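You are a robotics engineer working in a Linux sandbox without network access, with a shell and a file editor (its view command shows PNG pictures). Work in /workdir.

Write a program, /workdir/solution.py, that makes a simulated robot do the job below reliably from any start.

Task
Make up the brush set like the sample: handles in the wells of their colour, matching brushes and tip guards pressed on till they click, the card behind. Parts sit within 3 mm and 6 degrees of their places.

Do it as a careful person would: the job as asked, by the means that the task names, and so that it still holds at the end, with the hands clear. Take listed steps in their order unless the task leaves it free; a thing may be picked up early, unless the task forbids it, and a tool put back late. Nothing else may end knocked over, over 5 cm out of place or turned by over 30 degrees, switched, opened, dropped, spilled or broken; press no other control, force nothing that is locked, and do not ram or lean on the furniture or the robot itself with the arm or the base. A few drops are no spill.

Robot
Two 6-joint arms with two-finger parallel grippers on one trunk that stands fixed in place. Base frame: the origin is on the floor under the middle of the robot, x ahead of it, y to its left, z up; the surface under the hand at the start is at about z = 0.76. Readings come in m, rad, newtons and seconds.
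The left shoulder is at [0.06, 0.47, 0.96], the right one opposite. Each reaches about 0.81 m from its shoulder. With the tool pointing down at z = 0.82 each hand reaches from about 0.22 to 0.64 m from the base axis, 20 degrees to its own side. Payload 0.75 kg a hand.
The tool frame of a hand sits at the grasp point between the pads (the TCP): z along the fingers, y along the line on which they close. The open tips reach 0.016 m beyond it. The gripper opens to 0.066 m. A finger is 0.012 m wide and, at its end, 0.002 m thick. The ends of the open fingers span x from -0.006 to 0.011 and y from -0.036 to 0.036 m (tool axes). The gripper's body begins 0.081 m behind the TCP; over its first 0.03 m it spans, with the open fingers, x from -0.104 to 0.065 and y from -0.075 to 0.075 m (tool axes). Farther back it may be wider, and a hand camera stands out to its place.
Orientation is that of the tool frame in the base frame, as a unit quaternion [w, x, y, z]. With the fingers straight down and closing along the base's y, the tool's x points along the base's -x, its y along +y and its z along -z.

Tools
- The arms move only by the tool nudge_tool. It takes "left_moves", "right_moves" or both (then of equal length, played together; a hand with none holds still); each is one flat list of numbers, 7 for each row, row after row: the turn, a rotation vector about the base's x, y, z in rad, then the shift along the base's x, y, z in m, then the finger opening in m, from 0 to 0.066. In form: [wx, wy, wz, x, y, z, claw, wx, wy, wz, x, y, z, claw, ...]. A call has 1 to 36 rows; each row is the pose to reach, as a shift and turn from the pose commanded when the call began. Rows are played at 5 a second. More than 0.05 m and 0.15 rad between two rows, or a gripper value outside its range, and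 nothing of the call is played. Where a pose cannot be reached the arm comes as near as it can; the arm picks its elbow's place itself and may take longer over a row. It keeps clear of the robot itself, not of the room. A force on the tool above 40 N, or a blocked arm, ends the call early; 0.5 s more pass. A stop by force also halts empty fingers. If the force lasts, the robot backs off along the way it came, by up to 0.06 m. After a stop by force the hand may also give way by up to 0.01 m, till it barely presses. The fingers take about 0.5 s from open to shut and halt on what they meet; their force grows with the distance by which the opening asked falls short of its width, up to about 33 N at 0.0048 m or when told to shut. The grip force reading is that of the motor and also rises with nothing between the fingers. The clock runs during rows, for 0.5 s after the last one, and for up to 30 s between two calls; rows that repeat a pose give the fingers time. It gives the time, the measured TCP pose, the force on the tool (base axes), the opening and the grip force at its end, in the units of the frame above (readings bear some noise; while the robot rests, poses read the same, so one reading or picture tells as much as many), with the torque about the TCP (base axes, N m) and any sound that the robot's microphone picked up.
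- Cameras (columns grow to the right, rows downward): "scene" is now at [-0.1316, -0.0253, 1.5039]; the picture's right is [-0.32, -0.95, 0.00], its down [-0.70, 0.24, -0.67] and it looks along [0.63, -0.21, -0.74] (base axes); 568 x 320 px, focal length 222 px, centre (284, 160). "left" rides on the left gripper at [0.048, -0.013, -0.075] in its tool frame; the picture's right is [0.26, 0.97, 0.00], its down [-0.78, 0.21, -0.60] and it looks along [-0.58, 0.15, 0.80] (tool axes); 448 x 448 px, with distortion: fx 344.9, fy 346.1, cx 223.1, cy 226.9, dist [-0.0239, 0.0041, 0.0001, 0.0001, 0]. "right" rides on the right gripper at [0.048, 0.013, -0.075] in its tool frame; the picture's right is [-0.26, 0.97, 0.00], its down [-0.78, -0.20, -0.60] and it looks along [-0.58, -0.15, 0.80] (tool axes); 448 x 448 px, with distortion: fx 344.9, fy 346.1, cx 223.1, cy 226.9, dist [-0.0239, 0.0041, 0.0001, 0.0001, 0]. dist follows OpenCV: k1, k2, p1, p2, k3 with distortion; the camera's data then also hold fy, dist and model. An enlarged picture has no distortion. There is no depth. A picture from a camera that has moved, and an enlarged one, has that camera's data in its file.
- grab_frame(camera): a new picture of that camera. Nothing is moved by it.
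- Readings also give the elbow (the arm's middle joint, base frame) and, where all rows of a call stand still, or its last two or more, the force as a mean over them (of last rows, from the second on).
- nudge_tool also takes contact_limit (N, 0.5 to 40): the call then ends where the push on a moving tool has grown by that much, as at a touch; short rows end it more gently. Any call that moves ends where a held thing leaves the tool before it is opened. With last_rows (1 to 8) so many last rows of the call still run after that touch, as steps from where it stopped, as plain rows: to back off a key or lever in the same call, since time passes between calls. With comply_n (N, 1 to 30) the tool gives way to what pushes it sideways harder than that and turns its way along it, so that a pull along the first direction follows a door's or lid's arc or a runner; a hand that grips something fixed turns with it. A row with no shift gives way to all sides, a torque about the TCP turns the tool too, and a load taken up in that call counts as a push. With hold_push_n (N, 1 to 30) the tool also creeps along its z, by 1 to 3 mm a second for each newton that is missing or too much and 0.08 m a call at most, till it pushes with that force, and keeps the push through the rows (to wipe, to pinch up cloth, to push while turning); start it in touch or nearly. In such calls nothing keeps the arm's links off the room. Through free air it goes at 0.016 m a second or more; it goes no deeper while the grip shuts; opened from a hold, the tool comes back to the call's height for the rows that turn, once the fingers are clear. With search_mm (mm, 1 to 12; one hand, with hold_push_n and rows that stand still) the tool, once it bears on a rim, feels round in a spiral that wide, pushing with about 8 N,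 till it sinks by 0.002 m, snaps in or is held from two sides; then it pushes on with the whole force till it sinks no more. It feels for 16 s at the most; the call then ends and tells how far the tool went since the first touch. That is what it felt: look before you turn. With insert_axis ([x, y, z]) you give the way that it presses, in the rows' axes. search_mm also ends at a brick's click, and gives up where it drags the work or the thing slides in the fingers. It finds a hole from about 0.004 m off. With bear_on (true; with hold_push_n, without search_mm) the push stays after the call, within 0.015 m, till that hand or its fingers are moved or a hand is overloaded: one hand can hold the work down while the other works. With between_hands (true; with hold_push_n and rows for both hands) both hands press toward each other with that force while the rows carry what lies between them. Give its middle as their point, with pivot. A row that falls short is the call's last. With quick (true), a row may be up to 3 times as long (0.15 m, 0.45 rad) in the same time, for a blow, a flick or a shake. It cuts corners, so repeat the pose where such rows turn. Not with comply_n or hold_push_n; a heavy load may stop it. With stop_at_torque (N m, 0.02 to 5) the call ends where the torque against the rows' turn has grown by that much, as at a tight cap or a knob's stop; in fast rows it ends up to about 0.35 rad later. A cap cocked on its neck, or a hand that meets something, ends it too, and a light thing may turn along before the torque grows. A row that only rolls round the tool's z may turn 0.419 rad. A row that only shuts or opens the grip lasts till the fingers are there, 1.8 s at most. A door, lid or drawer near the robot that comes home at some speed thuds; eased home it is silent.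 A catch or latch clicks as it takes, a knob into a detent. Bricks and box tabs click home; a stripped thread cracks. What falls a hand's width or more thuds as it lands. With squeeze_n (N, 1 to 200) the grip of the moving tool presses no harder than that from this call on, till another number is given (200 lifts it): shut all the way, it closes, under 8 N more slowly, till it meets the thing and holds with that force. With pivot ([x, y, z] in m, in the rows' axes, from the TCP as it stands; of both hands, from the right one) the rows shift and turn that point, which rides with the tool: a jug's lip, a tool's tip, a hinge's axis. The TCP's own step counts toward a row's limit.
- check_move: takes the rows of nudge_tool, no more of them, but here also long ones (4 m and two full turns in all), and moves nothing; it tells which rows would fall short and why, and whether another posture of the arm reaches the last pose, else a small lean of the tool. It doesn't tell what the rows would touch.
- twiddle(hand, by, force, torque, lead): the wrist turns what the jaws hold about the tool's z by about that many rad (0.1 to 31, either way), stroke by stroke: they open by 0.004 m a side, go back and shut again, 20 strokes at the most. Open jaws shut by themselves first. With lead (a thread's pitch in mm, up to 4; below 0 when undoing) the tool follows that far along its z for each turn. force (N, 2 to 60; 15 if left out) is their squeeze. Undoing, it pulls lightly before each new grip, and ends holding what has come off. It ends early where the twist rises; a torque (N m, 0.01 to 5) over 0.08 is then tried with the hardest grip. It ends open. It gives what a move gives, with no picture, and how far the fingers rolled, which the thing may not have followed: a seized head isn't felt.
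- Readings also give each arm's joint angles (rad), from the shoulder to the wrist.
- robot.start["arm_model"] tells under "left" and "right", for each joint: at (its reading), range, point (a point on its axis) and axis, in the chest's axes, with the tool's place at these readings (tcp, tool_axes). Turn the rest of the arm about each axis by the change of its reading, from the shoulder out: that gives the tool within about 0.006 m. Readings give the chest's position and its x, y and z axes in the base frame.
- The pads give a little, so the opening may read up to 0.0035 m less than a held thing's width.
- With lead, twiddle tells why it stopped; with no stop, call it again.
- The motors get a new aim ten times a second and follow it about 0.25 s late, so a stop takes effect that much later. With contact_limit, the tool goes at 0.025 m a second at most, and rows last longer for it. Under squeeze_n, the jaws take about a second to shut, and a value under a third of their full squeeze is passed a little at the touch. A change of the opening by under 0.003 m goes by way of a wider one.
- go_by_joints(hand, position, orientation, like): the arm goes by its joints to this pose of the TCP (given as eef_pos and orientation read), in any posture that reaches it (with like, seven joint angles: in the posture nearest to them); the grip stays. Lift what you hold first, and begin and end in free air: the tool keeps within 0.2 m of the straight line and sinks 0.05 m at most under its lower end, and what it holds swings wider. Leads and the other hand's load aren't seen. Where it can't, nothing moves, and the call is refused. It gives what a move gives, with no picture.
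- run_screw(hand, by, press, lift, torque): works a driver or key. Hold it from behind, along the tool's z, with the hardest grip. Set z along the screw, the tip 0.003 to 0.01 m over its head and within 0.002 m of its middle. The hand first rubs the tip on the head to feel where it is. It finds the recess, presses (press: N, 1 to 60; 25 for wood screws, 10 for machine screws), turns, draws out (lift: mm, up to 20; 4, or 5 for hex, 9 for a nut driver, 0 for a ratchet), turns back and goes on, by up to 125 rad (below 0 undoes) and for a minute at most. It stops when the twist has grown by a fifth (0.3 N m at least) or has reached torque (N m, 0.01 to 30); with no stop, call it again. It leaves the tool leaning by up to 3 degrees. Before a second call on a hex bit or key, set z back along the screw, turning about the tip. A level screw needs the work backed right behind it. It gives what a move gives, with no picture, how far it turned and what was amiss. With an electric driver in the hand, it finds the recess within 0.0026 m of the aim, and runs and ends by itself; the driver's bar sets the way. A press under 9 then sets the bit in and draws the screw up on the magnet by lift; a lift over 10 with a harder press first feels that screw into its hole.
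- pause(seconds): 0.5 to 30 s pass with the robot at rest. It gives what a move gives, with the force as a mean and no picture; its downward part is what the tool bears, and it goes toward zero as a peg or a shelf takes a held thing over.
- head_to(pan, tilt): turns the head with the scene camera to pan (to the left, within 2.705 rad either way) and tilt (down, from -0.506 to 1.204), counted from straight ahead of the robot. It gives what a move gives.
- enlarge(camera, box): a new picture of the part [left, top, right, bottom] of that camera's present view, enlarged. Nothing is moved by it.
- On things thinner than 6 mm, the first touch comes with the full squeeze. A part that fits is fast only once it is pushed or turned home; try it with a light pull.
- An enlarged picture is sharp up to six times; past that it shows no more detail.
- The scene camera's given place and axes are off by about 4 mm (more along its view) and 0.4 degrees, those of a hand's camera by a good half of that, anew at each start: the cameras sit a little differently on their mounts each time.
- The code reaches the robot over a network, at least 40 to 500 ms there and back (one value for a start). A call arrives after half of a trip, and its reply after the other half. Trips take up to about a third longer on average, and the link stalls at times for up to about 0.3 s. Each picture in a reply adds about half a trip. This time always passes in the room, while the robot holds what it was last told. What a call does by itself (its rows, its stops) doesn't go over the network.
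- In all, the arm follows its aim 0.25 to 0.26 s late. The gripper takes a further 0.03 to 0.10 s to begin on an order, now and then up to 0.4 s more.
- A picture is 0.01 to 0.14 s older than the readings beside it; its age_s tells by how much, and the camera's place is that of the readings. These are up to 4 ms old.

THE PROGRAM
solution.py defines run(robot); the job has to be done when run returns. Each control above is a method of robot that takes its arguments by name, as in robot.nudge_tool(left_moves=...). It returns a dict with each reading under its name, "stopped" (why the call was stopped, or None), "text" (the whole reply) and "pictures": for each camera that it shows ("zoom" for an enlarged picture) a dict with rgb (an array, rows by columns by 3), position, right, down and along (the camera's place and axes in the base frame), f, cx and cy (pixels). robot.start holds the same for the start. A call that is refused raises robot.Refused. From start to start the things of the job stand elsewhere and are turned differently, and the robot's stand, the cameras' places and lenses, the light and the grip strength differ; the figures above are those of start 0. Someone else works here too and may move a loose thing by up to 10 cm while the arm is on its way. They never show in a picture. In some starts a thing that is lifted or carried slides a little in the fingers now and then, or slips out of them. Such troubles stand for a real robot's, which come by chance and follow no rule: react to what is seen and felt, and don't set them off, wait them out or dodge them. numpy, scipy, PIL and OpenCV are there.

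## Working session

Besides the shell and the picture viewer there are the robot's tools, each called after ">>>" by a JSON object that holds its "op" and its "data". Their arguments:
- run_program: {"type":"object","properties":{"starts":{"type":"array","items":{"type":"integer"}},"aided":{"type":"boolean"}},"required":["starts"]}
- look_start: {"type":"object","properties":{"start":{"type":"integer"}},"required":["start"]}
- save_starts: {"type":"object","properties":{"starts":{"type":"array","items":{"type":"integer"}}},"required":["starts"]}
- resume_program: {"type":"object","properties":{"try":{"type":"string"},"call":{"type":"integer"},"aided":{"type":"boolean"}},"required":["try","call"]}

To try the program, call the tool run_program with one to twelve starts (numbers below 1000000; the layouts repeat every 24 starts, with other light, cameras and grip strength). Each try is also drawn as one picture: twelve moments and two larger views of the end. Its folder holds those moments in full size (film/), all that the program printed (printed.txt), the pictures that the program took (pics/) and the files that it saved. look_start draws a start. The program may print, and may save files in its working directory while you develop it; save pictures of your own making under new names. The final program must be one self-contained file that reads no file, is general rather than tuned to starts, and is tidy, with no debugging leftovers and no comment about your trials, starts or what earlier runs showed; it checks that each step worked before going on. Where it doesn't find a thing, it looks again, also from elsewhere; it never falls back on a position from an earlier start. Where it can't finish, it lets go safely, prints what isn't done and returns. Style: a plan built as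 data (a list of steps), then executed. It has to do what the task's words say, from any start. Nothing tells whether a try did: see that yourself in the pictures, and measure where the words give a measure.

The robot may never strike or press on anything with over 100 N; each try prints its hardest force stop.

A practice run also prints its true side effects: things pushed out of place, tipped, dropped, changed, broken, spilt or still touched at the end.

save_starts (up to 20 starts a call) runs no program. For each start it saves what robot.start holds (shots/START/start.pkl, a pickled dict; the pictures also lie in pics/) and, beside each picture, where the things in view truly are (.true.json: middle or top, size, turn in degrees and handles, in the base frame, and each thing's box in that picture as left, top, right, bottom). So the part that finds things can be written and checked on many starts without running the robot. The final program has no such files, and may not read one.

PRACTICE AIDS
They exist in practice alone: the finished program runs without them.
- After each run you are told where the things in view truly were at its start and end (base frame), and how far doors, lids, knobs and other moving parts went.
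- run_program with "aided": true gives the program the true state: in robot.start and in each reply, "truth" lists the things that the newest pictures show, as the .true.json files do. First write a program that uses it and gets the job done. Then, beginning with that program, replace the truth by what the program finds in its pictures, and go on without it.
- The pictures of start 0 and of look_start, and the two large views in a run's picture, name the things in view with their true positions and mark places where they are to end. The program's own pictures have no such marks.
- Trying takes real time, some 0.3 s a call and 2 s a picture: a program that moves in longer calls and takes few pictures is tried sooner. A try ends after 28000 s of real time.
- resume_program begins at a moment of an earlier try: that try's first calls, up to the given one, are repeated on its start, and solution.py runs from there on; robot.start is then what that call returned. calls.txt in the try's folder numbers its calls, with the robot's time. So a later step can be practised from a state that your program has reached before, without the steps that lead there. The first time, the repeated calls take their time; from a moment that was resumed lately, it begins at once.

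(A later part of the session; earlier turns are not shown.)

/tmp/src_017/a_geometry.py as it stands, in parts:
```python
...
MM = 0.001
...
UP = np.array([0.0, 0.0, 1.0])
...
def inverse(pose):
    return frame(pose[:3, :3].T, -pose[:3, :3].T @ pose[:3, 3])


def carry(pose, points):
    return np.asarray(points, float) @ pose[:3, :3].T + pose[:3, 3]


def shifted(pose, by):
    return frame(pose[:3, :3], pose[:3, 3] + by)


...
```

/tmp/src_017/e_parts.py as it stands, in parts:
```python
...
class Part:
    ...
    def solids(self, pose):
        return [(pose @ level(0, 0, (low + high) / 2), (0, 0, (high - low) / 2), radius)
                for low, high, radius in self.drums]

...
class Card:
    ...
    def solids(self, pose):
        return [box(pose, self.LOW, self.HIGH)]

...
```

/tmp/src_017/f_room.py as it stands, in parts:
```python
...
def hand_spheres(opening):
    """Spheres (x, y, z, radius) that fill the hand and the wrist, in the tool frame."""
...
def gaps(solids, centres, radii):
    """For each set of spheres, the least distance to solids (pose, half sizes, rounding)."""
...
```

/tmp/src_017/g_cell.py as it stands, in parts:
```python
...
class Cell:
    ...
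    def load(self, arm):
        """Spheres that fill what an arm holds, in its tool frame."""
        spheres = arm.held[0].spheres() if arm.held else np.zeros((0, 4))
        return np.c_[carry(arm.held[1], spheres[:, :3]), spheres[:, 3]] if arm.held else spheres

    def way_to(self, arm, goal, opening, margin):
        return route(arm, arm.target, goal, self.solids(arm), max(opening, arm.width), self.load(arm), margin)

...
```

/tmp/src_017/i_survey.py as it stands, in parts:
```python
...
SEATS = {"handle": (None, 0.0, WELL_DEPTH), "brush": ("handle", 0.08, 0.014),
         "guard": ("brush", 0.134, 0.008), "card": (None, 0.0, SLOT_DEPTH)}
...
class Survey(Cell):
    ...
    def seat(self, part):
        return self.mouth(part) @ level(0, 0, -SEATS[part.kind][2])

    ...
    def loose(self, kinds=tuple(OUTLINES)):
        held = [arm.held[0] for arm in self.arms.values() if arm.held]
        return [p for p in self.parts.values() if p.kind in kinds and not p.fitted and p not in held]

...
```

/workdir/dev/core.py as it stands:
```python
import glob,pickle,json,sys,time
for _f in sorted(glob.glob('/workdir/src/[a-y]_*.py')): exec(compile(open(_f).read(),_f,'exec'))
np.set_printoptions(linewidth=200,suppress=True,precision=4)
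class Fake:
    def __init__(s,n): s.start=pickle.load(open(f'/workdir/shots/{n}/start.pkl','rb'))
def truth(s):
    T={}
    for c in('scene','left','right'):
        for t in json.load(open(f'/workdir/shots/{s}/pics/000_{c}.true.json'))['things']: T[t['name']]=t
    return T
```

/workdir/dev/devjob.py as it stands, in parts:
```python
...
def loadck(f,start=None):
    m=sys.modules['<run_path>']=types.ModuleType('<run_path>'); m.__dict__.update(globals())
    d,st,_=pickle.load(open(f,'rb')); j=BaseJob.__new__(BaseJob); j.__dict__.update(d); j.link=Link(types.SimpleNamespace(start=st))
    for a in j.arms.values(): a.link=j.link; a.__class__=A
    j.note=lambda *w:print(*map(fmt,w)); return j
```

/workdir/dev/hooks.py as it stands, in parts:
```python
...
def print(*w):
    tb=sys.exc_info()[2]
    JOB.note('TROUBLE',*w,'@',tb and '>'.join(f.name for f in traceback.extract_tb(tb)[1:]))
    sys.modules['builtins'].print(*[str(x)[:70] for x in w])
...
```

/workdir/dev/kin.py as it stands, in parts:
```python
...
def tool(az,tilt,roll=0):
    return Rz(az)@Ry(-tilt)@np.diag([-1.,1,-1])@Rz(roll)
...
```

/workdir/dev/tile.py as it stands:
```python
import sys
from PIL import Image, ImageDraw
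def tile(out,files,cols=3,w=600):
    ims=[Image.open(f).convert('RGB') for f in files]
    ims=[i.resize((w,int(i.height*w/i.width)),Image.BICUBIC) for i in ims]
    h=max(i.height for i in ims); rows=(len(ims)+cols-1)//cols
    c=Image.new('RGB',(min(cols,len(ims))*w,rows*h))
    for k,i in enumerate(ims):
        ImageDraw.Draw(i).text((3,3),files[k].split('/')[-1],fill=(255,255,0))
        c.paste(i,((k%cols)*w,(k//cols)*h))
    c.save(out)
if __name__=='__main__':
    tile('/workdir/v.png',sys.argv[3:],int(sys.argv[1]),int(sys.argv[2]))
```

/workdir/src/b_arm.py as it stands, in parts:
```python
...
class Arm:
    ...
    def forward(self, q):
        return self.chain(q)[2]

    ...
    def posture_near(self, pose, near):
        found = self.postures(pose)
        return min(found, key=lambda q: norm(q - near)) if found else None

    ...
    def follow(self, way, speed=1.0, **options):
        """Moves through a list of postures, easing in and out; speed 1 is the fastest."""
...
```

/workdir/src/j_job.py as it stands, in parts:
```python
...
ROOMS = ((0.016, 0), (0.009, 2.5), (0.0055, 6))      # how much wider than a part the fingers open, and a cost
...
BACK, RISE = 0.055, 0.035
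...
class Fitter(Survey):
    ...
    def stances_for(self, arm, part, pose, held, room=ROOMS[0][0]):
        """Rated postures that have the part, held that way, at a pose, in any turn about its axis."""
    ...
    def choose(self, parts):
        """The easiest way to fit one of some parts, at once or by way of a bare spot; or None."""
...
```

```bash
cd /workdir
grep -n "blue handle\|TROUBLE\|SURVEY" runs/018_start28/log.txt | head -3 >/dev/null; awk '/plan blue handle/{f=1} f' runs/018_start28/log.txt | grep -v "CHECK\|spots\|found .* \(brush\|guard\)\|stand score\| set " | sed 's/  */ /g' | cut -c1-170 | head -60
```

```text
 129.7 #84 plan blue handle left 4.949 [0.9,0.8,1.2,-0.9,1.2,1.8] 0.016 None
 142.8 #87 sight blue handle [0.5017,0.1226,0.7675] [-5.2,6.5,-1.5,0.0,0.5,0.0] 1
 145.9 #89 settle left 0 [-0.6,1.3,0.8] [-2.4,-7.5,8.3,6.8,-5.3,0.6] [0.0,0.0,0.0,0.0,0.0,0.0] [1.0,-1.0,1.0,1.0,1.0,-1.0]
 147.8 #90 settle left 1 [0.8,1.0,0.0] [-2.4,-2.5,4.3,-0.2,-7.3,-1.4] [1.5,4.8,-5.3,-3.9,3.1,-0.9] [1.0,-1.0,1.0,1.0,1.0,-1.0]
 147.8 #91 sight blue handle [0.5012,0.1225,0.7674] [-0.1,0.2,-0.3,-0.2,0.1,-0.0] 0.9776
 149.1 #92 at e [0.6,0.8,-0.7] w37.0 F [-5.3,5.5,1.3] 
 150.5 #93 shut e [1.4,-0.1,-0.6] w16.4 F [-5.1,7.0,2.3] 
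 150.5 #93 TROUBLE the blue handle is not in the hand @ fit_next>grasp>shut_on>check_grip
 155.1 #96 SURVEY
 160.8 #102 found blue handle [0.5067,0.1144,0.7690] True 0.013 0.8419
 160.8 #102 found yellow handle [0.5024,0.1684,0.7690] True 0.013 0.9375
 160.8 #102 plan yellow handle left 4.356 [0.6,0.6,1.4,0.0,0.8,-0.1] 0.016 [0.3180,0.0000,0.7690]
 172.0 #104 sight yellow handle [0.5012,0.1738,0.7651] [-1.2,5.5,-3.9,0.3,-0.7,-0.0] 1
 175.2 #106 settle left 0 [-0.1,-0.6,1.2] [2.2,-2.4,-0.6,-0.6,-2.9,2.3] [0.0,0.0,0.0,0.0,0.0,0.0] [-1.0,-1.0,1.0,-1.0,1.0,-1.0]
 175.2 #107 sight yellow handle [0.5001,0.1739,0.7653] [-0.1,-0.4,-1.1,0.1,0.2,-0.0] 0.9846
 176.6 #108 at e [-0.7,-0.2,-0.5] w37.4 F [-4.9,3.9,1.2] 
 177.9 #109 shut e [0.4,-1.3,0.2] w18.2 F [-5.9,4.6,0.5] 
 179.3 #110 up e [-2.4,0.6,-3.0] w18.2 F [0.5,-1.0,-4.9] 
 179.3 #111 held yellow handle [-1.0,-0.7,-0.5,-0.8,-0.4,0.2] 0.0182 0.9817
 183.0 #113 held yellow handle [0.1,1.1,0.2,0.1,0.1,0.0] 0.0182 0.9381
 185.4 #114 down e [-0.8,-1.3,1.7] w18.2 F [0.1,-1.1,2.0] 
 186.6 #115 down e [-0.9,-1.4,2.5] w18.2 F [0.2,0.3,4.8] 
 190.6 #119 sight yellow handle [0.3183,-0.0015,0.7584] [1.0,0.2,0.4,-0.1,-0.8,0.1] 0.8679
 190.6 #119 plan yellow handle right 0.1635 [1.1,0.6,1.5,-0.0,0.8,0.1] 0.016 None
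 201.8 #123 sight yellow handle [0.3210,-0.0015,0.7603] [2.7,-0.0,2.0,0.2,1.4,-0.0] 1
 205.0 #125 settle right 0 [-0.7,-0.9,0.9] [-0.2,-2.0,-1.6,0.7,7.6,3.8] [0.0,0.0,0.0,0.0,0.0,0.0] [1.0,-1.0,1.0,-1.0,1.0,1.0]
 205.0 #126 sight yellow handle [0.3208,-0.0018,0.7607] [-0.2,-0.3,0.4,-0.0,-0.0,0.1] 0.9748
 206.4 #127 at e [-0.3,-0.8,1.0] w36.8 F [-3.0,-5.5,2.1] 
 207.8 #128 shut e [0.1,0.3,1.4] w19.1 F [-2.4,-3.9,1.8] 
 209.4 #129 up e [-0.1,-1.3,-2.7] w19.1 F [0.8,0.7,-3.9] 
 209.4 #130 held yellow handle [-0.8,0.0,-0.8,0.0,-0.5,-0.0] 0.0191 0.9597
 212.4 #132 held yellow handle [0.4,-0.1,0.4,-0.1,0.1,0.1] 0.0191 0.9444
 212.4 #132 stand [0.9,-0.6,1.3,-0.1,-0.1,-0.0] 0.9917
 214.1 #134 held yellow handle [-0.5,-0.3,-0.3,0.1,-0.2,0.1] 0.0191 0.8047
 216.1 #135 settle right 0 [-0.8,0.1,-0.3] [0.7,0.4,-1.5,5.3,0.8,-3.8] [0.0,0.0,0.0,0.0,0.0,0.0] [1.0,-1.0,-1.0,-1.0,1.0,1.0]
 217.8 #136 settle right 1 [-0.3,-0.4,-0.5] [-0.3,2.4,-2.5,-0.7,5.8,0.2] [-0.1,0.7,-1.9,-2.6,1.3,2.7] [1.0,-1.0,-1.0,-1.0,1.0,1.0]
 217.8 #136 over e [-0.3,-0.4,-0.5] w19.1 F [-0.1,0.3,2.6] off [-0.4,-0.5,3.5]
 219.2 #137 enter e [0.3,-0.6,0.3] w19.1 F [1.0,1.4,2.7] off [0.3,-0.7,-5.7]
 220.2 #138 enter e [0.6,-0.5,0.1] w19.1 F [1.0,0.3,2.2] off [0.4,-0.5,-8.9]
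 221.8 #139 down e [0.4,-0.5,-0.7] w19.1 F [0.1,0.9,1.6] off [0.3,-0.7,-28.7]
 222.8 #140 press 4 e [0.5,-0.3,-1.2] w19.1 F [1.7,0.7,10.2] off [0.6,-0.3,-29.2]
 227.6 #145 sight yellow handle [0.3904,-0.1843,0.7689] [-0.5,-0.2,0.3,-0.4,-0.2,0.0] 0.7769
 227.6 #145 fitted yellow handle [-0.0,-0.5,-0.7,-0.6,-0.3,-90.0]
 227.6 #145 plan None None 40 None None None
 236.2 #148 found blue handle [0.4992,0.1210,0.7690] True 0.013 0.9275
 240.3 #150 sight blue handle [0.5012,0.1215,0.7664] [-1.0,2.1,1.9,-0.5,0.7,0.0] 1
 240.3 #150 plan blue handle left 4.881 [0.9,0.7,1.5,-1.0,0.8,1.8] 0.016 None
 243.7 #152 sight blue handle [0.5005,0.1212,0.7667] [-0.6,-0.3,0.4,0.2,0.3,-0.0] 0.9774
 246.8 #154 settle left 0 [-1.1,1.2,-1.2] [-2.0,-3.3,7.9,3.2,-8.0,4.4] [0.0,0.0,0.0,0.0,0.0,0.0] [1.0,-1.0,1.0,1.0,1.0,-1.0]
 248.6 #155 settle left 1 [0.7802,0.7188,1.0700] [-2.0,-1.3,-4.1,8.2,-1.0,-9.6] [1.0,2.4,-5.6,-1.6,4.5,-3.6] [1.0,-1.0,1.0,1.0,1.0,-1.0]
 250.4 #156 settle left 2 [0.6,0.8,0.4] [-2.0,0.7,-0.1,-1.8,-1.0,-0.6] [1.9,3.1,-5.4,-3.0,4.7,-1.8] [1.0,-1.0,1.0,1.0,1.0,-1.0]
 250.4 #157 sight blue handle [0.4999,0.1210,0.7671] [-0.1,0.0,0.1,-0.2,0.2,-0.0] 0.9398
 251.9 #158 at e [0.5,0.3,0.3] w37.0 F [-5.4,6.1,2.1] 
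 253.3 #159 shut e [1.1,-0.4,0.2] w16.6 F [-5.2,5.8,2.7] 
 254.7 #160 up e [-0.2,1.4,-3.9] w16.4 F [-0.2,0.1,-4.9] 
 254.7 #160 TROUBLE the blue handle is not in the hand @ fit_next>sight_held>check_grip
 257.3 #162 SURVEY
 264.4 #168 TROUBLE the blue handle is not in the hand @ fit_next>sight_held>check_grip
 272.2 #170 > nudge_tool None heard: thud
 272.2 #170 SURVEY
```

```bash
cd /workdir; awk '/#170 SURVEY/{f=1} f' runs/018_start28/log.txt | grep -v "CHECK\|spots\|found .* \(brush\|guard\)\|stand score\| set " | sed 's/  */ /g' | cut -c1-170 | head -12; for r in 41 29 31; do echo == $r; grep -B9 -A7 -m1 "TROUBLE" runs/018_start$r/log.txt | grep -v "settle\|CHECK\|spots" | sed 's/  */ /g' | cut -c1-170; done
```

```text
 272.2 #170 SURVEY
 272.2 #174 plan None None 40 None None None
 294.9 #185 found blue handle [0.2353,-0.1222,0.7690] True 0.013 0.6023
 294.9 #185 plan None None 40 None None None
 297.3 #187 TROUBLE the blue handle is not where it seemed to be @ fit_next>inspect
 298.7 #188 SURVEY
 304.9 #194 plan None None 40 None None None
 350.2 #219 TROUBLE the blue handle is not to be found @ fit_next>search
 351.6 #220 SURVEY
 354.1 #226 plan None None 40 None None None
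 399.1 #251 TROUBLE the blue handle is not to be found @ fit_next>search
 400.4 #252 SURVEY
== 41
 554.3 #329 enter e [0.4,0.5,0.1] w11.2 F [0.6,1.7,2.9] off [2.2,0.2,-6.9]
 555.3 #330 > nudge_tool None heard: snap
 555.3 #330 press 3 e [0.0,-0.2,-1.0] w11.2 F [-1.6,-2.8,4.7] off [1.8,-0.6,-8.0]
 560.2 #335 sight red guard [0.4719,-0.0720,0.9625] [0.7,-0.4,1.3,0.0,0.7,-0.0] 0.9895
 560.2 #335 fitted red guard [2.2,-1.0,1.4,-0.0,0.9,-10.2]
 560.2 #335 plan blue guard right 1.239 [1.0,1.0,1.0,0.5,0.5,-0.7] 0.016 None
 569.9 #338 sight blue guard [0.3744,0.1281,0.7709] [-2.0,-5.7,1.9,-0.5,-0.4,-0.0] 1
 573.1 #341 TROUBLE the blue guard is not where it was @ fit_next>grasp>sight
 576.2 #343 SURVEY
 583.5 #348 stand score 3.149
 583.5 #349 set [0.4,-0.1,0.2,0.4,0.3,0.3] 0.7816
 583.5 #349 found green guard [0.3598,0.2406,0.7690] True 0 0.6842
 583.5 #349 found blue guard [0.4022,0.0767,0.7690] True 0 0.6531
 583.5 #349 found yellow guard [0.3534,0.1677,0.7690] True 0 0.8957
== 29
 719.9 #383 plan card 5.238 [-0.3,0.8,1.4,1.0,1.6,-2.3]
 731.5 #385 card [0.5093,-0.3823,0.7671] [-2.7,-4.7,-1.9,-0.5,-0.3,-4.9]
 744.7 #389 at e [-0.0,-0.9,-0.1] w22.0 F [-6.0,2.5,3.5] 
 746.3 #390 shut e [1.8,-1.2,0.1] w1.7 F [-5.6,2.8,3.0] 
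 748.0 #391 up e [0.2,-1.4,-3.0] w1.7 F [7.8,-3.1,-6.0] 
 754.0 #393 set [-0.2,-0.3,0.9,-0.5,0.2,-0.5] 0.6991
 768.5 #396 TROUBLE the card is not where it should be @ fit_card>slot_card>slot_card>sight_held_card>sight_card
 772.6 #398 SURVEY
 787.5 #405 stand score 2.771
 787.5 #406 set [-1.0,1.2,0.0,-0.3,-0.0,0.1] 0.6243
 798.8 #408 set [-0.2,-0.2,1.1,-0.4,0.2,-0.5] 0.6787
== 31
 757.3 #422 card (-2, 0, -14, 2.5) [-0.00016445 0.00238436 -0.01377569] e [-2.4,1.1,0.2] w2.0 F [9.0,3.1,-1.6] off [-2.1,-1.6,-10.4]
 759.0 #423 card (-1.5, 0, -21.0, 0) [-0.00087799 0.00184222 -0.02122338] e [-1.8,0.1,-0.3] w2.0 F [7.4,4.3,-1.4] off [-1.0,-1.7,-21.6]
 759.0 #424 card seen [1.0,-0.0,0.7,0.0,-0.6,-0.0] off seat [0.1,1.7,0.1,0.2,-0.4,-0.1]
 760.6 #425 card (-1.5, 0, -21.0, 0) [ 0.00019468 0.00218111 -0.02094112] e [-2.1,-0.3,0.0] w2.0 F [7.8,2.3,-1.9] off [-1.7,-0.9,-21.1]
 764.4 #429 card corners [-0.9,0.0]
 764.4 #429 SURVEY
 776.9 #434 stand score 1.328
 776.9 #435 set [1.3,-0.3,0.5,0.2,0.1,-0.9] 0.07246
 776.9 #435 TROUBLE the stand is not where it was @ survey>survey>locate_stand>fit_set
 781.7 #436 SURVEY
 781.7 #439 stand score 1.353
 781.7 #440 set [1.3,-1.0,0.5,-0.1,-0.3,0.1] 0.07246
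 781.7 #440 TROUBLE the stand is not where it was @ survey>survey>locate_stand>fit_set
 787.0 #441 SURVEY
```

```bash
cd /workdir; python3 dev/tile.py 2 600 runs/018_start29/fits/*_396.jpg $(ls runs/018_start29/fits/*_4{09,10,11,12,13}.jpg 2>/dev/null | head -1) runs/018_start31/fits/*_435.jpg runs/018_start28/fits/*_157.jpg;  awk '/#408 set/{f=1} f' runs/018_start29/log.txt | grep -v "CHECK\|spots" | sed 's/  */ /g' | cut -c1-170 | head -4
```

```text
 798.8 #408 set [-0.2,-0.2,1.1,-0.4,0.2,-0.5] 0.6787
 807.2 #410 card seen [2.7,-1.2,-13.7,0.1,-4.9,0.0] off seat [4.7,20.6,27.8,0.2,-5.4,-0.1]
 812.8 #411 card (5, 6, 12, 5) [-0.00487143 0.00630532 0.00985697] e [-0.0,-0.4,-2.1] w1.7 F [0.2,-1.7,2.9] off [5.6,-5.2,17.2]
 814.5 #412 card (5, 6, 2.5, 5) [-0.0048751 0.00671162 0.00092958] e [-0.2,-0.2,-1.6] w1.7 F [-1.4,-3.9,2.5] off [5.7,-5.4,8.5]
```

View /workdir/v.png

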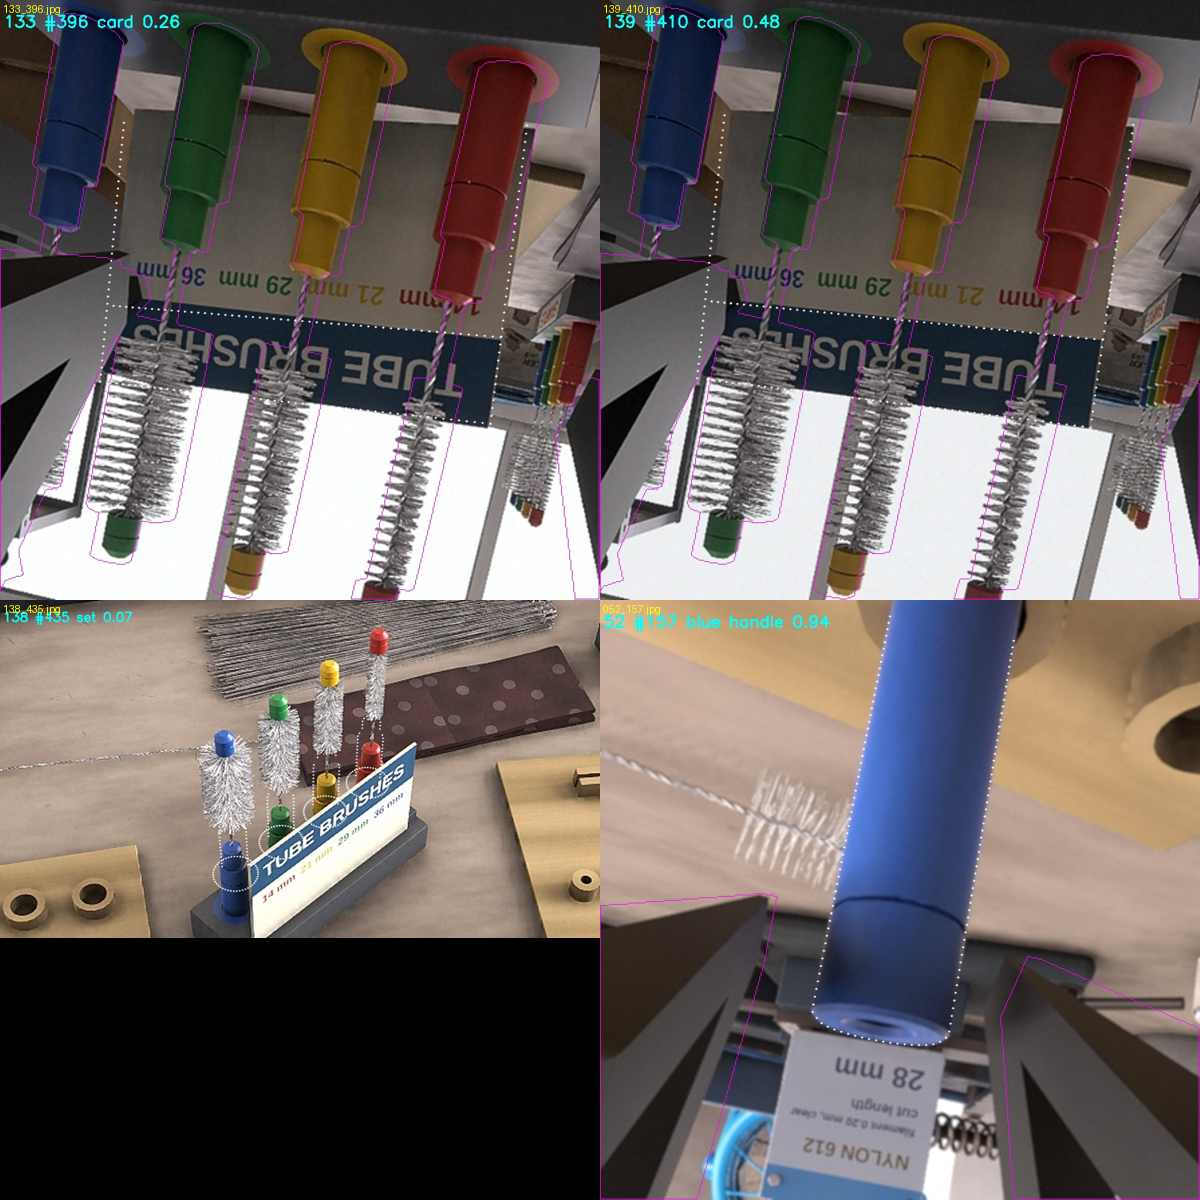

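```bash
cd /workdir; grep -n "TROUBLE\|  > " runs/018_start30/log.txt | grep -v "snap" | sed 's/  */ /g' | cut -c1-200; awk '/plan blue brush/{f=1} f' runs/018_start30/log.txt | grep -v "settle\|CHECK\|spots\|found .* guard\|stand score\| set " | sed 's/  */ /g' | cut -c1-150 | head -50
```

```text
218: 368.4 #224 TROUBLE the blue brush does not look as it should @ fit_next>grasp
268: 465.8 #275 TROUBLE the blue handle is not where it was @ fit_next>deliver>insert>bring>sight_mouth>sight
282: 490.9 #288 TROUBLE the blue handle is not where it was @ fit_next>deliver>insert>bring>sight_mouth>sight
353: 623.0 #400 TROUBLE the red guard does not go in @ fit_next>deliver>insert
392: 714.5 #485 TROUBLE the red guard does not go in @ fit_next>deliver>insert
430: 803.7 #569 TROUBLE the red guard does not go in @ fit_next>deliver>insert
478: 911.1 #663 TROUBLE the red guard does not go in @ fit_next>deliver>insert
525:1020.9 #730 TROUBLE the green guard is not where it was @ fit_next>grasp>sight
589:1161.2 #810 > nudge_tool None right hand out of reach, approached as far as the arm can: row 29 (row 29: the arm would meet the robot's body; short by 0.019 m and 0.07 rad)
590:1161.2 #810 TROUBLE the right arm could not follow @ fit_card>take_card>travel>follow>play
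597:1181.5 #819 > nudge_tool None right hand out of reach, approached as far as the arm can: row 29 (row 29: the arm would meet the robot's body; short by 0.019 m and 0.07 rad)
598:1181.5 #819 TROUBLE the right arm could not follow @ fit_card>take_card>travel>follow>play
605:1201.9 #828 > nudge_tool None right hand out of reach, approached as far as the arm can: row 29 (row 29: the arm would meet the robot's body; short by 0.019 m and 0.07 rad)
606:1201.9 #828 TROUBLE the right arm could not follow @ fit_card>take_card>travel>follow>play
 355.7 #221 plan blue brush right 2.177 [0.8,0.6,2.0,-0.7,1.4,2.8] 0.016 None
 368.4 #224 sight blue brush [0.3340,-0.3908,0.7617] [20.4,-6.5,-7.3,0.2,-0.2,-0.0] 0.5238
 368.4 #224 TROUBLE the blue brush does not look as it should @ fit_next>grasp
 372.3 #227 SURVEY
 378.8 #233 found yellow brush [0.3324,-0.4176,0.7690] True 0.015 0.977
 378.8 #233 found blue brush [0.3378,-0.3644,0.7690] True 0.015 0.8191
 378.8 #233 plan yellow brush right 5.252 [-0.3,0.6,2.0,0.7,1.4,-2.8] 0.016 None
 391.4 #235 sight yellow brush [0.3285,-0.4161,0.7685] [-3.9,1.6,-0.5,0.3,-0.9,-0.0] 0.988
 394.5 #238 sight yellow brush [0.3280,-0.4161,0.7682] [-0.6,0.1,-0.3,0.1,0.2,-0.0] 0.974
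 395.8 #239 at e [0.1,-0.6,-0.5] w30.6 F [1.2,-0.5,1.9] 
 397.4 #240 shut e [-0.9,1.0,-1.2] w12.5 F [0.9,-0.7,3.6] 
 398.7 #241 up e [-1.1,0.1,-0.7] w12.5 F [4.6,-1.2,-5.5] 
 398.7 #242 held yellow brush [0.2,1.1,0.1,0.0,0.6,-0.0] 0.0125 0.9815
 411.0 #245 held yellow brush [0.3,-0.4,-0.3,-0.3,0.6,0.5] 0.0125 0.8592
 411.0 #245 sight yellow handle [0.4036,-0.1238,0.7686] [2.5,-0.3,0.4,0.1,0.1,-0.0] 0.8519
 413.0 #247 held yellow brush [-0.2,-0.7,0.0,0.1,-0.3,-0.2] 0.0125 0.8052
 413.0 #247 sight yellow handle [0.4030,-0.1244,0.7690] [-0.6,-0.6,0.4,-0.0,-0.0,-0.0] 1
 416.7 #249 over e [0.5,-0.4,-1.1] w12.5 F [1.2,0.3,2.0] off [0.6,-0.5,2.9]
 418.3 #250 enter e [-0.3,0.8,-0.2] w12.5 F [-0.2,0.5,2.5] off [-0.3,0.8,-5.7]
 419.5 #251 > nudge_tool None heard: snap
 419.5 #251 down e [-0.1,0.8,0.9] w12.5 F [-0.7,-1.0,6.9] off [-0.0,0.8,-13.1]
 424.2 #256 sight yellow brush [0.4026,-0.1242,0.8357] [-0.7,-1.1,-0.2,0.3,0.1,-0.0] 0.7529
 424.2 #256 fitted yellow brush [-0.6,-0.2,0.7,0.3,-0.0,-9.8]
 424.2 #256 plan None None 40 None None None
 428.7 #258 found blue brush [0.3536,-0.3633,0.7690] True 0.015 0.9276
 433.4 #260 sight blue brush [0.3554,-0.3615,0.7675] [0.5,0.9,0.5,-0.4,-0.4,0.1] 0.9483
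 433.4 #260 plan blue brush right 1.894 [-0.1,0.5,2.7,-1.0,-1.1,-0.0] 0.016 None
 441.0 #262 sight blue brush [0.3569,-0.3593,0.7704] [1.5,2.2,2.9,0.6,0.1,-0.0] 0.9506
 446.0 #266 sight blue brush [0.3569,-0.3589,0.7705] [-0.3,0.1,0.1,-0.0,-0.1,-0.0] 0.974
 447.5 #267 at e [0.2,0.1,-1.6] w31.0 F [-1.6,0.3,3.8] 
 448.8 #268 shut e [1.1,0.2,-1.1] w12.6 F [-2.2,-1.3,4.5] 
 450.6 #269 up e [-0.9,0.5,1.2] w12.6 F [1.8,-1.1,-6.1] 
 450.6 #270 held blue brush [0.1,-0.5,-0.7,-0.1,1.4,0.2] 0.0126 0.8785
 463.6 #273 held blue brush [-0.2,-1.1,0.6,-0.1,-0.9,-0.1] 0.0126 0.7586
 463.6 #273 sight blue handle [0.3289,-0.0667,0.7702] [3.1,-2.1,1.4,-0.4,-0.1,-0.0] 0.8391
 465.8 #275 held blue brush [0.3,-0.6,0.3,0.0,0.3,-0.2] 0.0126 0.7586
 465.8 #275 TROUBLE the blue handle is not where it was @ fit_next>deliver>insert>bring>sight_mouth>sight
 468.7 #277 SURVEY
 476.3 #284 held blue brush [0.5,0.8,0.0,-0.3,0.6,0.5] 0.0126 0.6466
 488.6 #286 held blue brush [-0.6,-0.1,0.0,0.1,-0.3,-0.3] 0.0126 0.7045
 488.6 #286 sight blue handle [0.3299,-0.0676,0.7696] [0.9,-0.9,-0.6,-0.0,-0.0,0.0] 0.9294
 490.9 #288 held blue brush [-0.1,-0.5,-0.0,0.1,0.0,-0.3] 0.0126 0.7241
 490.9 #288 TROUBLE the blue handle is not where it was @ fit_next>deliver>insert>bring>sight_mouth>sight
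 493.4 #290 SURVEY
 501.0 #297 held blue brush [0.5,1.1,0.1,-0.3,0.4,0.6] 0.0126 0.6846
 513.6 #299 held blue brush [-0.6,-0.2,-0.4,-0.1,0.1,0.2] 0.0126 0.875
 513.6 #299 sight blue handle [0.3277,-0.0682,0.7695] [-2.2,-0.6,-0.1,0.0,0.0,0.0] 0.931
 514.9 #301 held blue brush [0.4,0.3,0.0,-0.1,-0.1,0.2] 0.0126 0.8989
 514.9 #301 sight blue handle [0.3277,-0.0679,0.7693] [0.1,0.3,-0.3,0.0,0.1,0.0] 0.9535
 518.6 #303 over e [-0.0,-0.1,0.5] w12.6 F [0.7,1.1,3.0] off [-0.1,-0.1,4.5]
```

```bash
cd /workdir; d=runs/018_start30/fits; ls $d | sed -n '52,80p' | tr '\n' ' '; grep "found .* brush\|sight .* brush\|plan .* brush\|found.*card" runs/018_start30/log.txt | head -20 | sed 's/  */ /g' | cut -c1-130; python3 dev/tile.py 2 600 $(ls $d/*_224.jpg) $(ls $d/*_233.jpg | tail -1) $(ls $d/*_283.jpg | tail -1) $(ls $d/*_275.jpg | tail -1)
```

```text
052_146.jpg 053_148.jpg 054_149.jpg 055_151.jpg 056_152.jpg 057_164.jpg 058_170.jpg 059_170.jpg 060_170.jpg 061_170.jpg 062_172.jpg 063_176.jpg 064_180.jpg 065_183.jpg 066_183.jpg 067_185.jpg 068_185.jpg 069_195.jpg 070_197.jpg 071_200.jpg 072_204.jpg 073_207.jpg 074_207.jpg 075_209.jpg 076_209.jpg 077_221.jpg 078_224.jpg 079_233.jpg 080_233.jpg  5.9 #8 found red brush [0.3134,-0.3192,0.7690] True 0.015 0.9992
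 5.9 #8 found yellow brush [0.3137,-0.4268,0.7690] True 0.015 0.9884
 5.9 #8 found green brush [0.3131,-0.2651,0.7690] True 0.015 0.8665
 5.9 #8 found blue brush [0.3140,-0.3737,0.7690] True 0.015 0.8004
 48.2 #33 found red brush [0.3135,-0.3298,0.7690] True 0.015 0.953
 48.2 #33 found yellow brush [0.3134,-0.4376,0.7690] True 0.015 0.9737
 48.2 #33 found green brush [0.3135,-0.2758,0.7690] True 0.015 0.9067
 48.2 #33 found blue brush [0.3136,-0.3843,0.7690] True 0.015 0.831
 261.6 #170 found red brush [0.3134,-0.3298,0.7690] True 0.015 0.9574
 261.6 #170 found yellow brush [0.3134,-0.4376,0.7690] True 0.015 0.9737
 261.6 #170 found green brush [0.3135,-0.2756,0.7690] True 0.015 0.9032
 261.6 #170 found blue brush [0.3136,-0.3843,0.7690] True 0.015 0.8281
 261.6 #170 plan green brush right 2.146 [1.0,0.7,1.7,-0.6,1.6,2.7] 0.016 None
 278.6 #172 sight green brush [0.3103,-0.2778,0.7680] [-3.1,-2.2,-1.0,-0.1,0.3,0.0] 0.8293
 283.4 #176 sight green brush [0.3104,-0.2779,0.7684] [0.2,-0.5,0.4,0.0,-0.2,0.0] 0.7564
 312.2 #195 sight green brush [0.3648,-0.0970,0.8358] [-0.5,0.6,-0.3,-0.2,0.5,-0.0] 0.9524
 312.2 #195 plan red brush right 1.809 [1.0,0.7,1.9,-0.7,1.5,2.8] 0.016 None
 320.5 #197 sight red brush [0.3095,-0.3318,0.7677] [-3.9,-2.0,-1.3,-0.0,0.4,0.0] 0.7976
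 323.5 #200 sight red brush [0.3094,-0.3306,0.7683] [-0.0,0.7,0.5,-0.1,0.1,-0.0] 0.7949
 355.7 #221 sight red brush [0.4373,-0.1546,0.8349] [0.3,-0.2,0.5,-0.0,-0.2,-0.0] 0.9419
```

View /workdir/v.png

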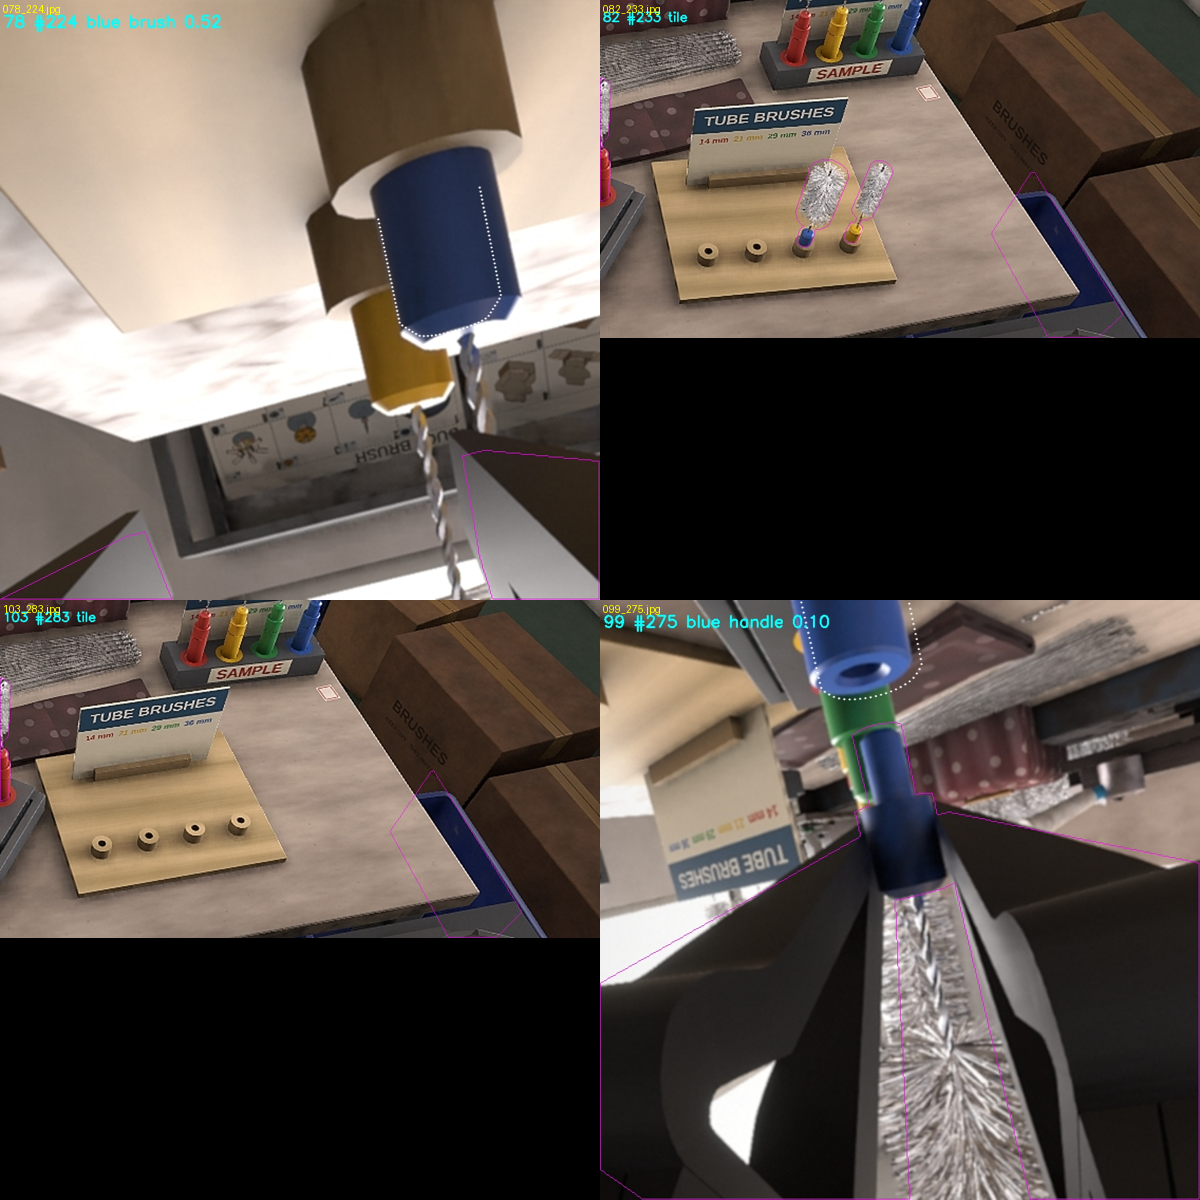

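```bash
cd /workdir/dev; cat > t23.py <<'E'
from devjob import *
def detail(j,arm,Q,opening,without=()):
    sol=j.solids(arm,without); names=['floor','base','sh','oth1','oth2']+['sock%d'%i for i in range(len(j.sockets))]+['clutter','stand']
    for p in j.parts.values():
        if p.pose is not None and p not in without and not (arm.held and arm.held[0] is p): names+=[p.name]*len(p.solids(p.pose))
    for i,q in enumerate(Q):
        sp=np.vstack([hand_spheres(opening),j.load(arm)]); t=arm.forward(q); c=carry(t,sp[:,:3])
        G=np.array([gaps([s],c[:,None],sp[:,3:]) for s in sol]); o=np.argsort(G.min(1))[:3]
        if G.min()<.03: print(i,t[:3,3].round(3),q.round(1),*['%s %.0f %s'%(names[k],G[k].min()/MM,(sp[G[k].argmin(),:3]/MM).astype(int)) for k in o if G[k].min()<.03])
def rows_of(arm,way,speed=1.):
    rows=[]; arm.play=lambda P,**o: rows.extend(P); arm.follow(way,speed); return rows
if __name__=='__main__' or 1:
  if len(sys.argv)>2:
    j=loadck(sys.argv[1]); plan=j.choose([p for p in j.loose([sys.argv[2]]) if p.pose is not None and not p.doubtful]); arm=plan.arm; q=plan.posture; tool=arm.forward(q); part=plan.part
    goal=arm.posture_near(shifted(tool,-tool[:3,2]*BACK),q); op=2*part.radius+plan.room
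    way=j.way_to(arm,goal,op,.018); detail(j,arm,rows_of(arm,way),op); print('grasp'); detail(j,arm,[q],op,[part])
    arm.held=part,inverse(tool)@part.pose; arm.target=arm.posture_near(shifted(tool,UP*RISE),q)
    q2=j.stances_for(arm,part,j.seat(part),arm.held[1])[0][2]; hov=arm.posture_near(shifted(arm.forward(q2),UP*(.02+SEATS[part.kind][2])),q2)
    print('carry'); detail(j,arm,rows_of(arm,j.way_to(arm,hov,.013,.018),.7),.013)
E
python3 t23.py ../runs/018_start30/ck_221.pkl brush | cut -c1-170 | sed -n '1p;6,28p'
```

```text
plan blue brush right 2.177 [0.8,0.6,2.0,-0.7,1.4,2.8] 0.016 None
0 [ 0.314 -0.38   0.803] [ 0.8  0.6  2.  -0.7  1.4  2.8] sock6 2 [ 54 -12 -87] sock7 7 [  7 -16  14] floor 16 [ 54 -12 -87]
carry
21 [ 0.318 -0.058  0.915] [ 1.3  0.8  1.2 -0.9  1.7  2.1] green brush 24 [-40   0 -17]
22 [ 0.323 -0.062  0.903] [ 1.3  0.8  1.2 -0.9  1.7  2.1] green brush 17 [-54   0 -25] blue handle 18 [25  0 20] green brush 30 [-61   0 -29]
```

```bash
cd /workdir; awk '/plan red brush/{f=1} f' runs/018_start30/log.txt | grep -v "CHECK" | sed 's/  */ /g' | cut -c1-130 | head -10; cd dev; python3 t23.py ../runs/018_start30/ck_195.pkl brush | cut -c1-170 | head -24;  python3 t23.py ../runs/018_start30/ck_233.pkl brush | cut -c1-170 | head -24
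```

```text
 312.2 #195 plan red brush right 1.809 [1.0,0.7,1.9,-0.7,1.5,2.8] 0.016 None
 320.5 #197 sight red brush [0.3095,-0.3318,0.7677] [-3.9,-2.0,-1.3,-0.0,0.4,0.0] 0.7976
 323.5 #199 settle right 0 [0.5,1.0,-0.6] [-0.1,-1.0,-1.1,0.8,-5.6,-2.1] [0.0,0.0,0.0,0.0,0.0,0.0] [1.0,-1.0,-1.0,1.0,1.0,-1.0]
 323.5 #200 sight red brush [0.3094,-0.3306,0.7683] [-0.0,0.7,0.5,-0.1,0.1,-0.0] 0.7949
 324.8 #201 at e [-0.6,0.4,-0.2] w30.6 F [0.6,1.3,1.8] 
 326.2 #202 shut e [-0.3,0.2,-0.0] w12.6 F [-0.9,0.1,2.4] 
 327.6 #203 up e [-1.4,-0.5,0.7] w12.6 F [3.4,4.4,-5.4] 
 327.6 #204 held red brush [-0.5,-0.8,0.5,-0.4,-0.8,0.6] 0.0126 0.7895
 337.2 #207 held red brush [-0.5,1.7,1.2,-0.6,-2.2,1.0] 0.0126 0.8028
 337.2 #207 sight red handle [0.4394,-0.1533,0.7683] [2.7,0.5,0.4,-0.0,-0.2,-0.0] 0.8523
plan red brush right 1.809 [1.0,0.7,1.9,-0.7,1.5,2.8] 0.016 None
0 [ 0.339 -0.146  0.909] [ 0.7  0.1  2.5 -0.6 -0.6  0.4] green brush 28 [-2 16 14]
1 [ 0.339 -0.146  0.934] [ 0.7  0.   2.4 -0.7 -0.5  0.5] green brush 28 [-2 16 14]
2 [ 0.34  -0.147  0.952] [ 0.7 -0.   2.4 -0.8 -0.4  0.6] green brush 27 [-2 16 14]
3 [ 0.346 -0.149  0.939] [ 0.7 -0.   2.4 -0.8 -0.4  0.7] green brush 24 [-2 16 14]
4 [ 0.352 -0.152  0.925] [ 0.7  0.   2.4 -0.8 -0.3  0.8] green brush 23 [-2 16 14]
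5 [ 0.356 -0.157  0.913] [ 0.8  0.   2.3 -0.8 -0.2  0.9] green brush 24 [-2 16 14]
6 [ 0.36  -0.161  0.9  ] [ 0.8  0.1  2.3 -0.8 -0.1  1. ] green brush 27 [-2 16 14]
18 [ 0.346 -0.25   0.824] [ 0.9  0.4  2.  -0.7  0.9  2. ] sock6 28 [  7 -16  14]
19 [ 0.341 -0.257  0.825] [ 1.   0.4  2.  -0.7  1.   2.1] sock6 26 [  7 -16  14]
20 [ 0.335 -0.263  0.827] [ 1.   0.4  2.  -0.6  1.1  2.2] sock6 27 [  7 -16  14]
22 [ 0.322 -0.275  0.834] [ 1.   0.5  1.9 -0.6  1.3  2.4] red brush 29 [ -2 -16  14]
23 [ 0.315 -0.279  0.839] [ 1.   0.5  1.9 -0.6  1.4  2.5] red brush 26 [ -2 -16  14]
24 [ 0.307 -0.283  0.845] [ 1.   0.5  1.9 -0.6  1.5  2.5] red brush 27 [ -2 -16  14]
25 [ 0.299 -0.285  0.852] [ 1.   0.5  1.9 -0.6  1.6  2.6] red brush 27 [-2 16 14]
26 [ 0.298 -0.283  0.848] [ 1.   0.6  1.8 -0.6  1.6  2.7] red brush 28 [-2 16 14]
grasp
0 [ 0.313 -0.325  0.803] [ 1.   0.7  1.9 -0.7  1.5  2.8] sock4 7 [  7 -16  14] sock6 14 [ 16  24 -35] floor 16 [ 54 -12 -87]
carry
0 [ 0.307 -0.328  0.85 ] [ 1.   0.5  2.  -0.7  1.5  2.7] blue brush 24 [-2 -7 14]
1 [ 0.305 -0.331  0.862] [ 1.   0.5  2.  -0.7  1.5  2.7] blue brush 22 [-2 -7 14]
2 [ 0.315 -0.328  0.855] [ 0.9  0.5  2.  -0.7  1.5  2.6] blue brush 22 [-2 -7 14]
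3 [ 0.324 -0.325  0.849] [ 0.9  0.4  2.  -0.7  1.4  2.6] blue brush 26 [-2 -7 14] sock4 29 [25  0 20]
4 [ 0.334 -0.322  0.843] [ 0.9  0.4  2.  -0.7  1.3  2.5] sock4 25 [25  0 20]
plan yellow brush right 5.252 [-0.3,0.6,2.0,0.7,1.4,-2.8] 0.016 None
22 [ 0.363 -0.476  0.85 ] [-0.4  0.6  1.8  0.5  1.6 -2.5] card 27 [  9  65 -91]
23 [ 0.36  -0.467  0.837] [-0.4  0.6  1.8  0.6  1.6 -2.7] card 24 [ -9  65 -91]
24 [ 0.359 -0.463  0.83 ] [-0.4  0.6  1.8  0.6  1.6 -2.7] card 22 [ -9  65 -91] clutter 30 [   0    0 -200]
grasp
0 [ 0.335 -0.422  0.803] [-0.3  0.6  2.   0.7  1.4 -2.8] sock5 5 [ 8 17  7] sock8 7 [ 7 16 14] floor 16 [ 54 -12 -87]
carry
0 [ 0.335 -0.422  0.852] [-0.3  0.5  2.   0.7  1.5 -2.7] blue brush 22 [-2 -7 14]
1 [ 0.335 -0.422  0.88 ] [-0.3  0.4  2.   0.7  1.6 -2.7] blue brush 22 [-2 -7 14]
2 [ 0.337 -0.422  0.898] [-0.3  0.4  2.   0.6  1.6 -2.6] blue brush 23 [-2 -7 14]
3 [ 0.342 -0.423  0.9  ] [-0.3  0.4  2.   0.6  1.6 -2.5] blue brush 24 [-2 -7 14]
4 [ 0.348 -0.424  0.902] [-0.2  0.3  2.   0.6  1.6 -2.4] blue brush 27 [-2 -7 14]
10 [ 0.389 -0.428  0.93 ] [-0.1  0.2  1.9  0.5  1.4 -1.9] clutter 27 [ -9 -65 -91]
11 [ 0.396 -0.428  0.938] [-0.1  0.2  1.9  0.4  1.4 -1.8] clutter 23 [ -9 -65 -91]
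12 [ 0.404 -0.428  0.946] [-0.1  0.1  1.9  0.4  1.4 -1.7] clutter 23 [  9 -65 -91]
13 [ 0.411 -0.428  0.954] [-0.1  0.1  1.8  0.4  1.3 -1.6] clutter 26 [  9 -65 -91]
60 [ 0.385 -0.152  0.952] [ 0.6  0.   2.3 -1.2 -0.4  0.9] green brush 28 [-2  7 14]
61 [ 0.389 -0.145  0.94 ] [ 0.6  0.1  2.3 -1.1 -0.4  0.8] green brush 24 [-2  7 14] red brush 28 [ -6 -11  -7]
62 [ 0.392 -0.139  0.926] [ 0.6  0.1  2.2 -1.  -0.4  0.7] green brush 21 [-3  8  7] red brush 25 [ -7 -12 -14]
63 [ 0.397 -0.131  0.91 ] [ 0.6  0.2  2.2 -0.9 -0.5  0.6] green brush 17 [-6 11 -7] red brush 21 [ -9 -13 -21] yellow handle 26 [25  0 20]
64 [ 0.399 -0.127  0.902] [ 0.6  0.2  2.2 -0.9 -0.5  0.6] green brush 16 [ -7  12 -14] yellow handle 18 [25  0 20] red brush 19 [-10 -14 -28]
```

```bash
cd /workdir/dev; python3 t23.py ../runs/018_start30/ck_195.pkl brush | cut -c1-170 | tail -n +25; grep -A3 "^20[4-7] " ../runs/018_start30/calls.txt | head -5;  python3 tile.py 2 500 ../runs/018_start30/fits/{072_204,073_207,077_221,076_209}.jpg
```

```text
5 [ 0.343 -0.317  0.838] [ 0.9  0.4  2.  -0.7  1.3  2.4] sock4 26 [25  0 20]
6 [ 0.352 -0.313  0.834] [ 0.9  0.4  2.  -0.8  1.2  2.4] floor 29 [25  0 20]
7 [ 0.361 -0.308  0.83 ] [ 0.9  0.4  2.  -0.8  1.1  2.3] floor 26 [25  0 20]
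8 [ 0.37  -0.302  0.827] [ 0.9  0.4  2.1 -0.8  1.1  2.3] floor 23 [25  0 20]
9 [ 0.378 -0.297  0.825] [ 0.8  0.4  2.1 -0.8  1.   2.2] floor 21 [25  0 20]
10 [ 0.386 -0.291  0.824] [ 0.8  0.4  2.1 -0.8  0.9  2.1] floor 20 [25  0 20]
11 [ 0.394 -0.285  0.823] [ 0.8  0.4  2.1 -0.8  0.9  2.1] floor 19 [25  0 20]
12 [ 0.401 -0.279  0.822] [ 0.8  0.4  2.1 -0.9  0.8  2. ] floor 19 [25  0 20]
13 [ 0.407 -0.273  0.823] [ 0.8  0.4  2.1 -0.9  0.7  2. ] floor 20 [25  0 20]
14 [ 0.414 -0.266  0.824] [ 0.8  0.3  2.1 -0.9  0.7  1.9] floor 21 [25  0 20]
15 [ 0.419 -0.259  0.826] [ 0.7  0.3  2.1 -0.9  0.6  1.8] floor 23 [25  0 20]
16 [ 0.425 -0.253  0.828] [ 0.7  0.3  2.1 -0.9  0.5  1.8] floor 25 [25  0 20]
17 [ 0.429 -0.247  0.831] [ 0.7  0.3  2.1 -1.   0.5  1.7] floor 28 [25  0 20]
18 [ 0.433 -0.24   0.834] [ 0.7  0.3  2.1 -1.   0.4  1.7] clutter 28 [-80   0 -40] stand 28 [25  0 20]
19 [ 0.437 -0.234  0.838] [ 0.7  0.3  2.1 -1.   0.3  1.6] stand 23 [25  0 20] clutter 25 [-80   0 -40]
20 [ 0.44  -0.228  0.842] [ 0.7  0.3  2.1 -1.   0.3  1.6] stand 20 [25  0 20] clutter 22 [-80   0 -40]
21 [ 0.442 -0.222  0.846] [ 0.7  0.3  2.1 -1.   0.2  1.5] stand 20 [25  0 20] clutter 21 [-80   0 -40]
22 [ 0.444 -0.216  0.852] [ 0.6  0.3  2.1 -1.   0.1  1.5] clutter 21 [-80   0 -40] stand 23 [25  0 20]
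23 [ 0.446 -0.21   0.857] [ 0.6  0.3  2.1 -1.1  0.1  1.4] clutter 21 [-80   0 -40] stand 27 [25  0 20]
24 [ 0.446 -0.205  0.863] [ 0.6  0.3  2.1 -1.1  0.   1.3] clutter 23 [-80   0 -40] red handle 30 [ 7  7 14]
25 [ 0.446 -0.2    0.869] [ 0.6  0.2  2.2 -1.1 -0.   1.3] clutter 26 [-80   0 -40] red handle 26 [ 7  7 14]
26 [ 0.446 -0.195  0.876] [ 0.6  0.2  2.2 -1.1 -0.1  1.2] red handle 24 [ 7  7 14] clutter 29 [-80   0 -40]
27 [ 0.445 -0.191  0.882] [ 0.6  0.2  2.2 -1.1 -0.2  1.2] red handle 21 [25  0 20]
28 [ 0.443 -0.187  0.889] [ 0.5  0.2  2.2 -1.1 -0.2  1.1] red handle 19 [25  0 20]
29 [ 0.441 -0.183  0.897] [ 0.5  0.2  2.2 -1.2 -0.3  1.1] red handle 20 [25  0 20]
30 [ 0.439 -0.179  0.904] [ 0.5  0.2  2.2 -1.2 -0.4  1. ] red handle 23 [25  0 20]
31 [ 0.435 -0.176  0.912] [ 0.5  0.2  2.2 -1.2 -0.4  1. ] red handle 29 [25  0 20]
34 [ 0.432 -0.163  0.911] [ 0.5  0.2  2.2 -1.1 -0.6  0.8] red handle 27 [25  0 20]
35 [ 0.435 -0.158  0.901] [ 0.5  0.3  2.2 -1.1 -0.6  0.7] red handle 18 [25  0 20]
204 327.6 s enlarge
205 336.3 s nudge_tool
206 337.2 s nudge_tool
207 337.3 s grab_frame
208 339.4 s nudge_tool
```

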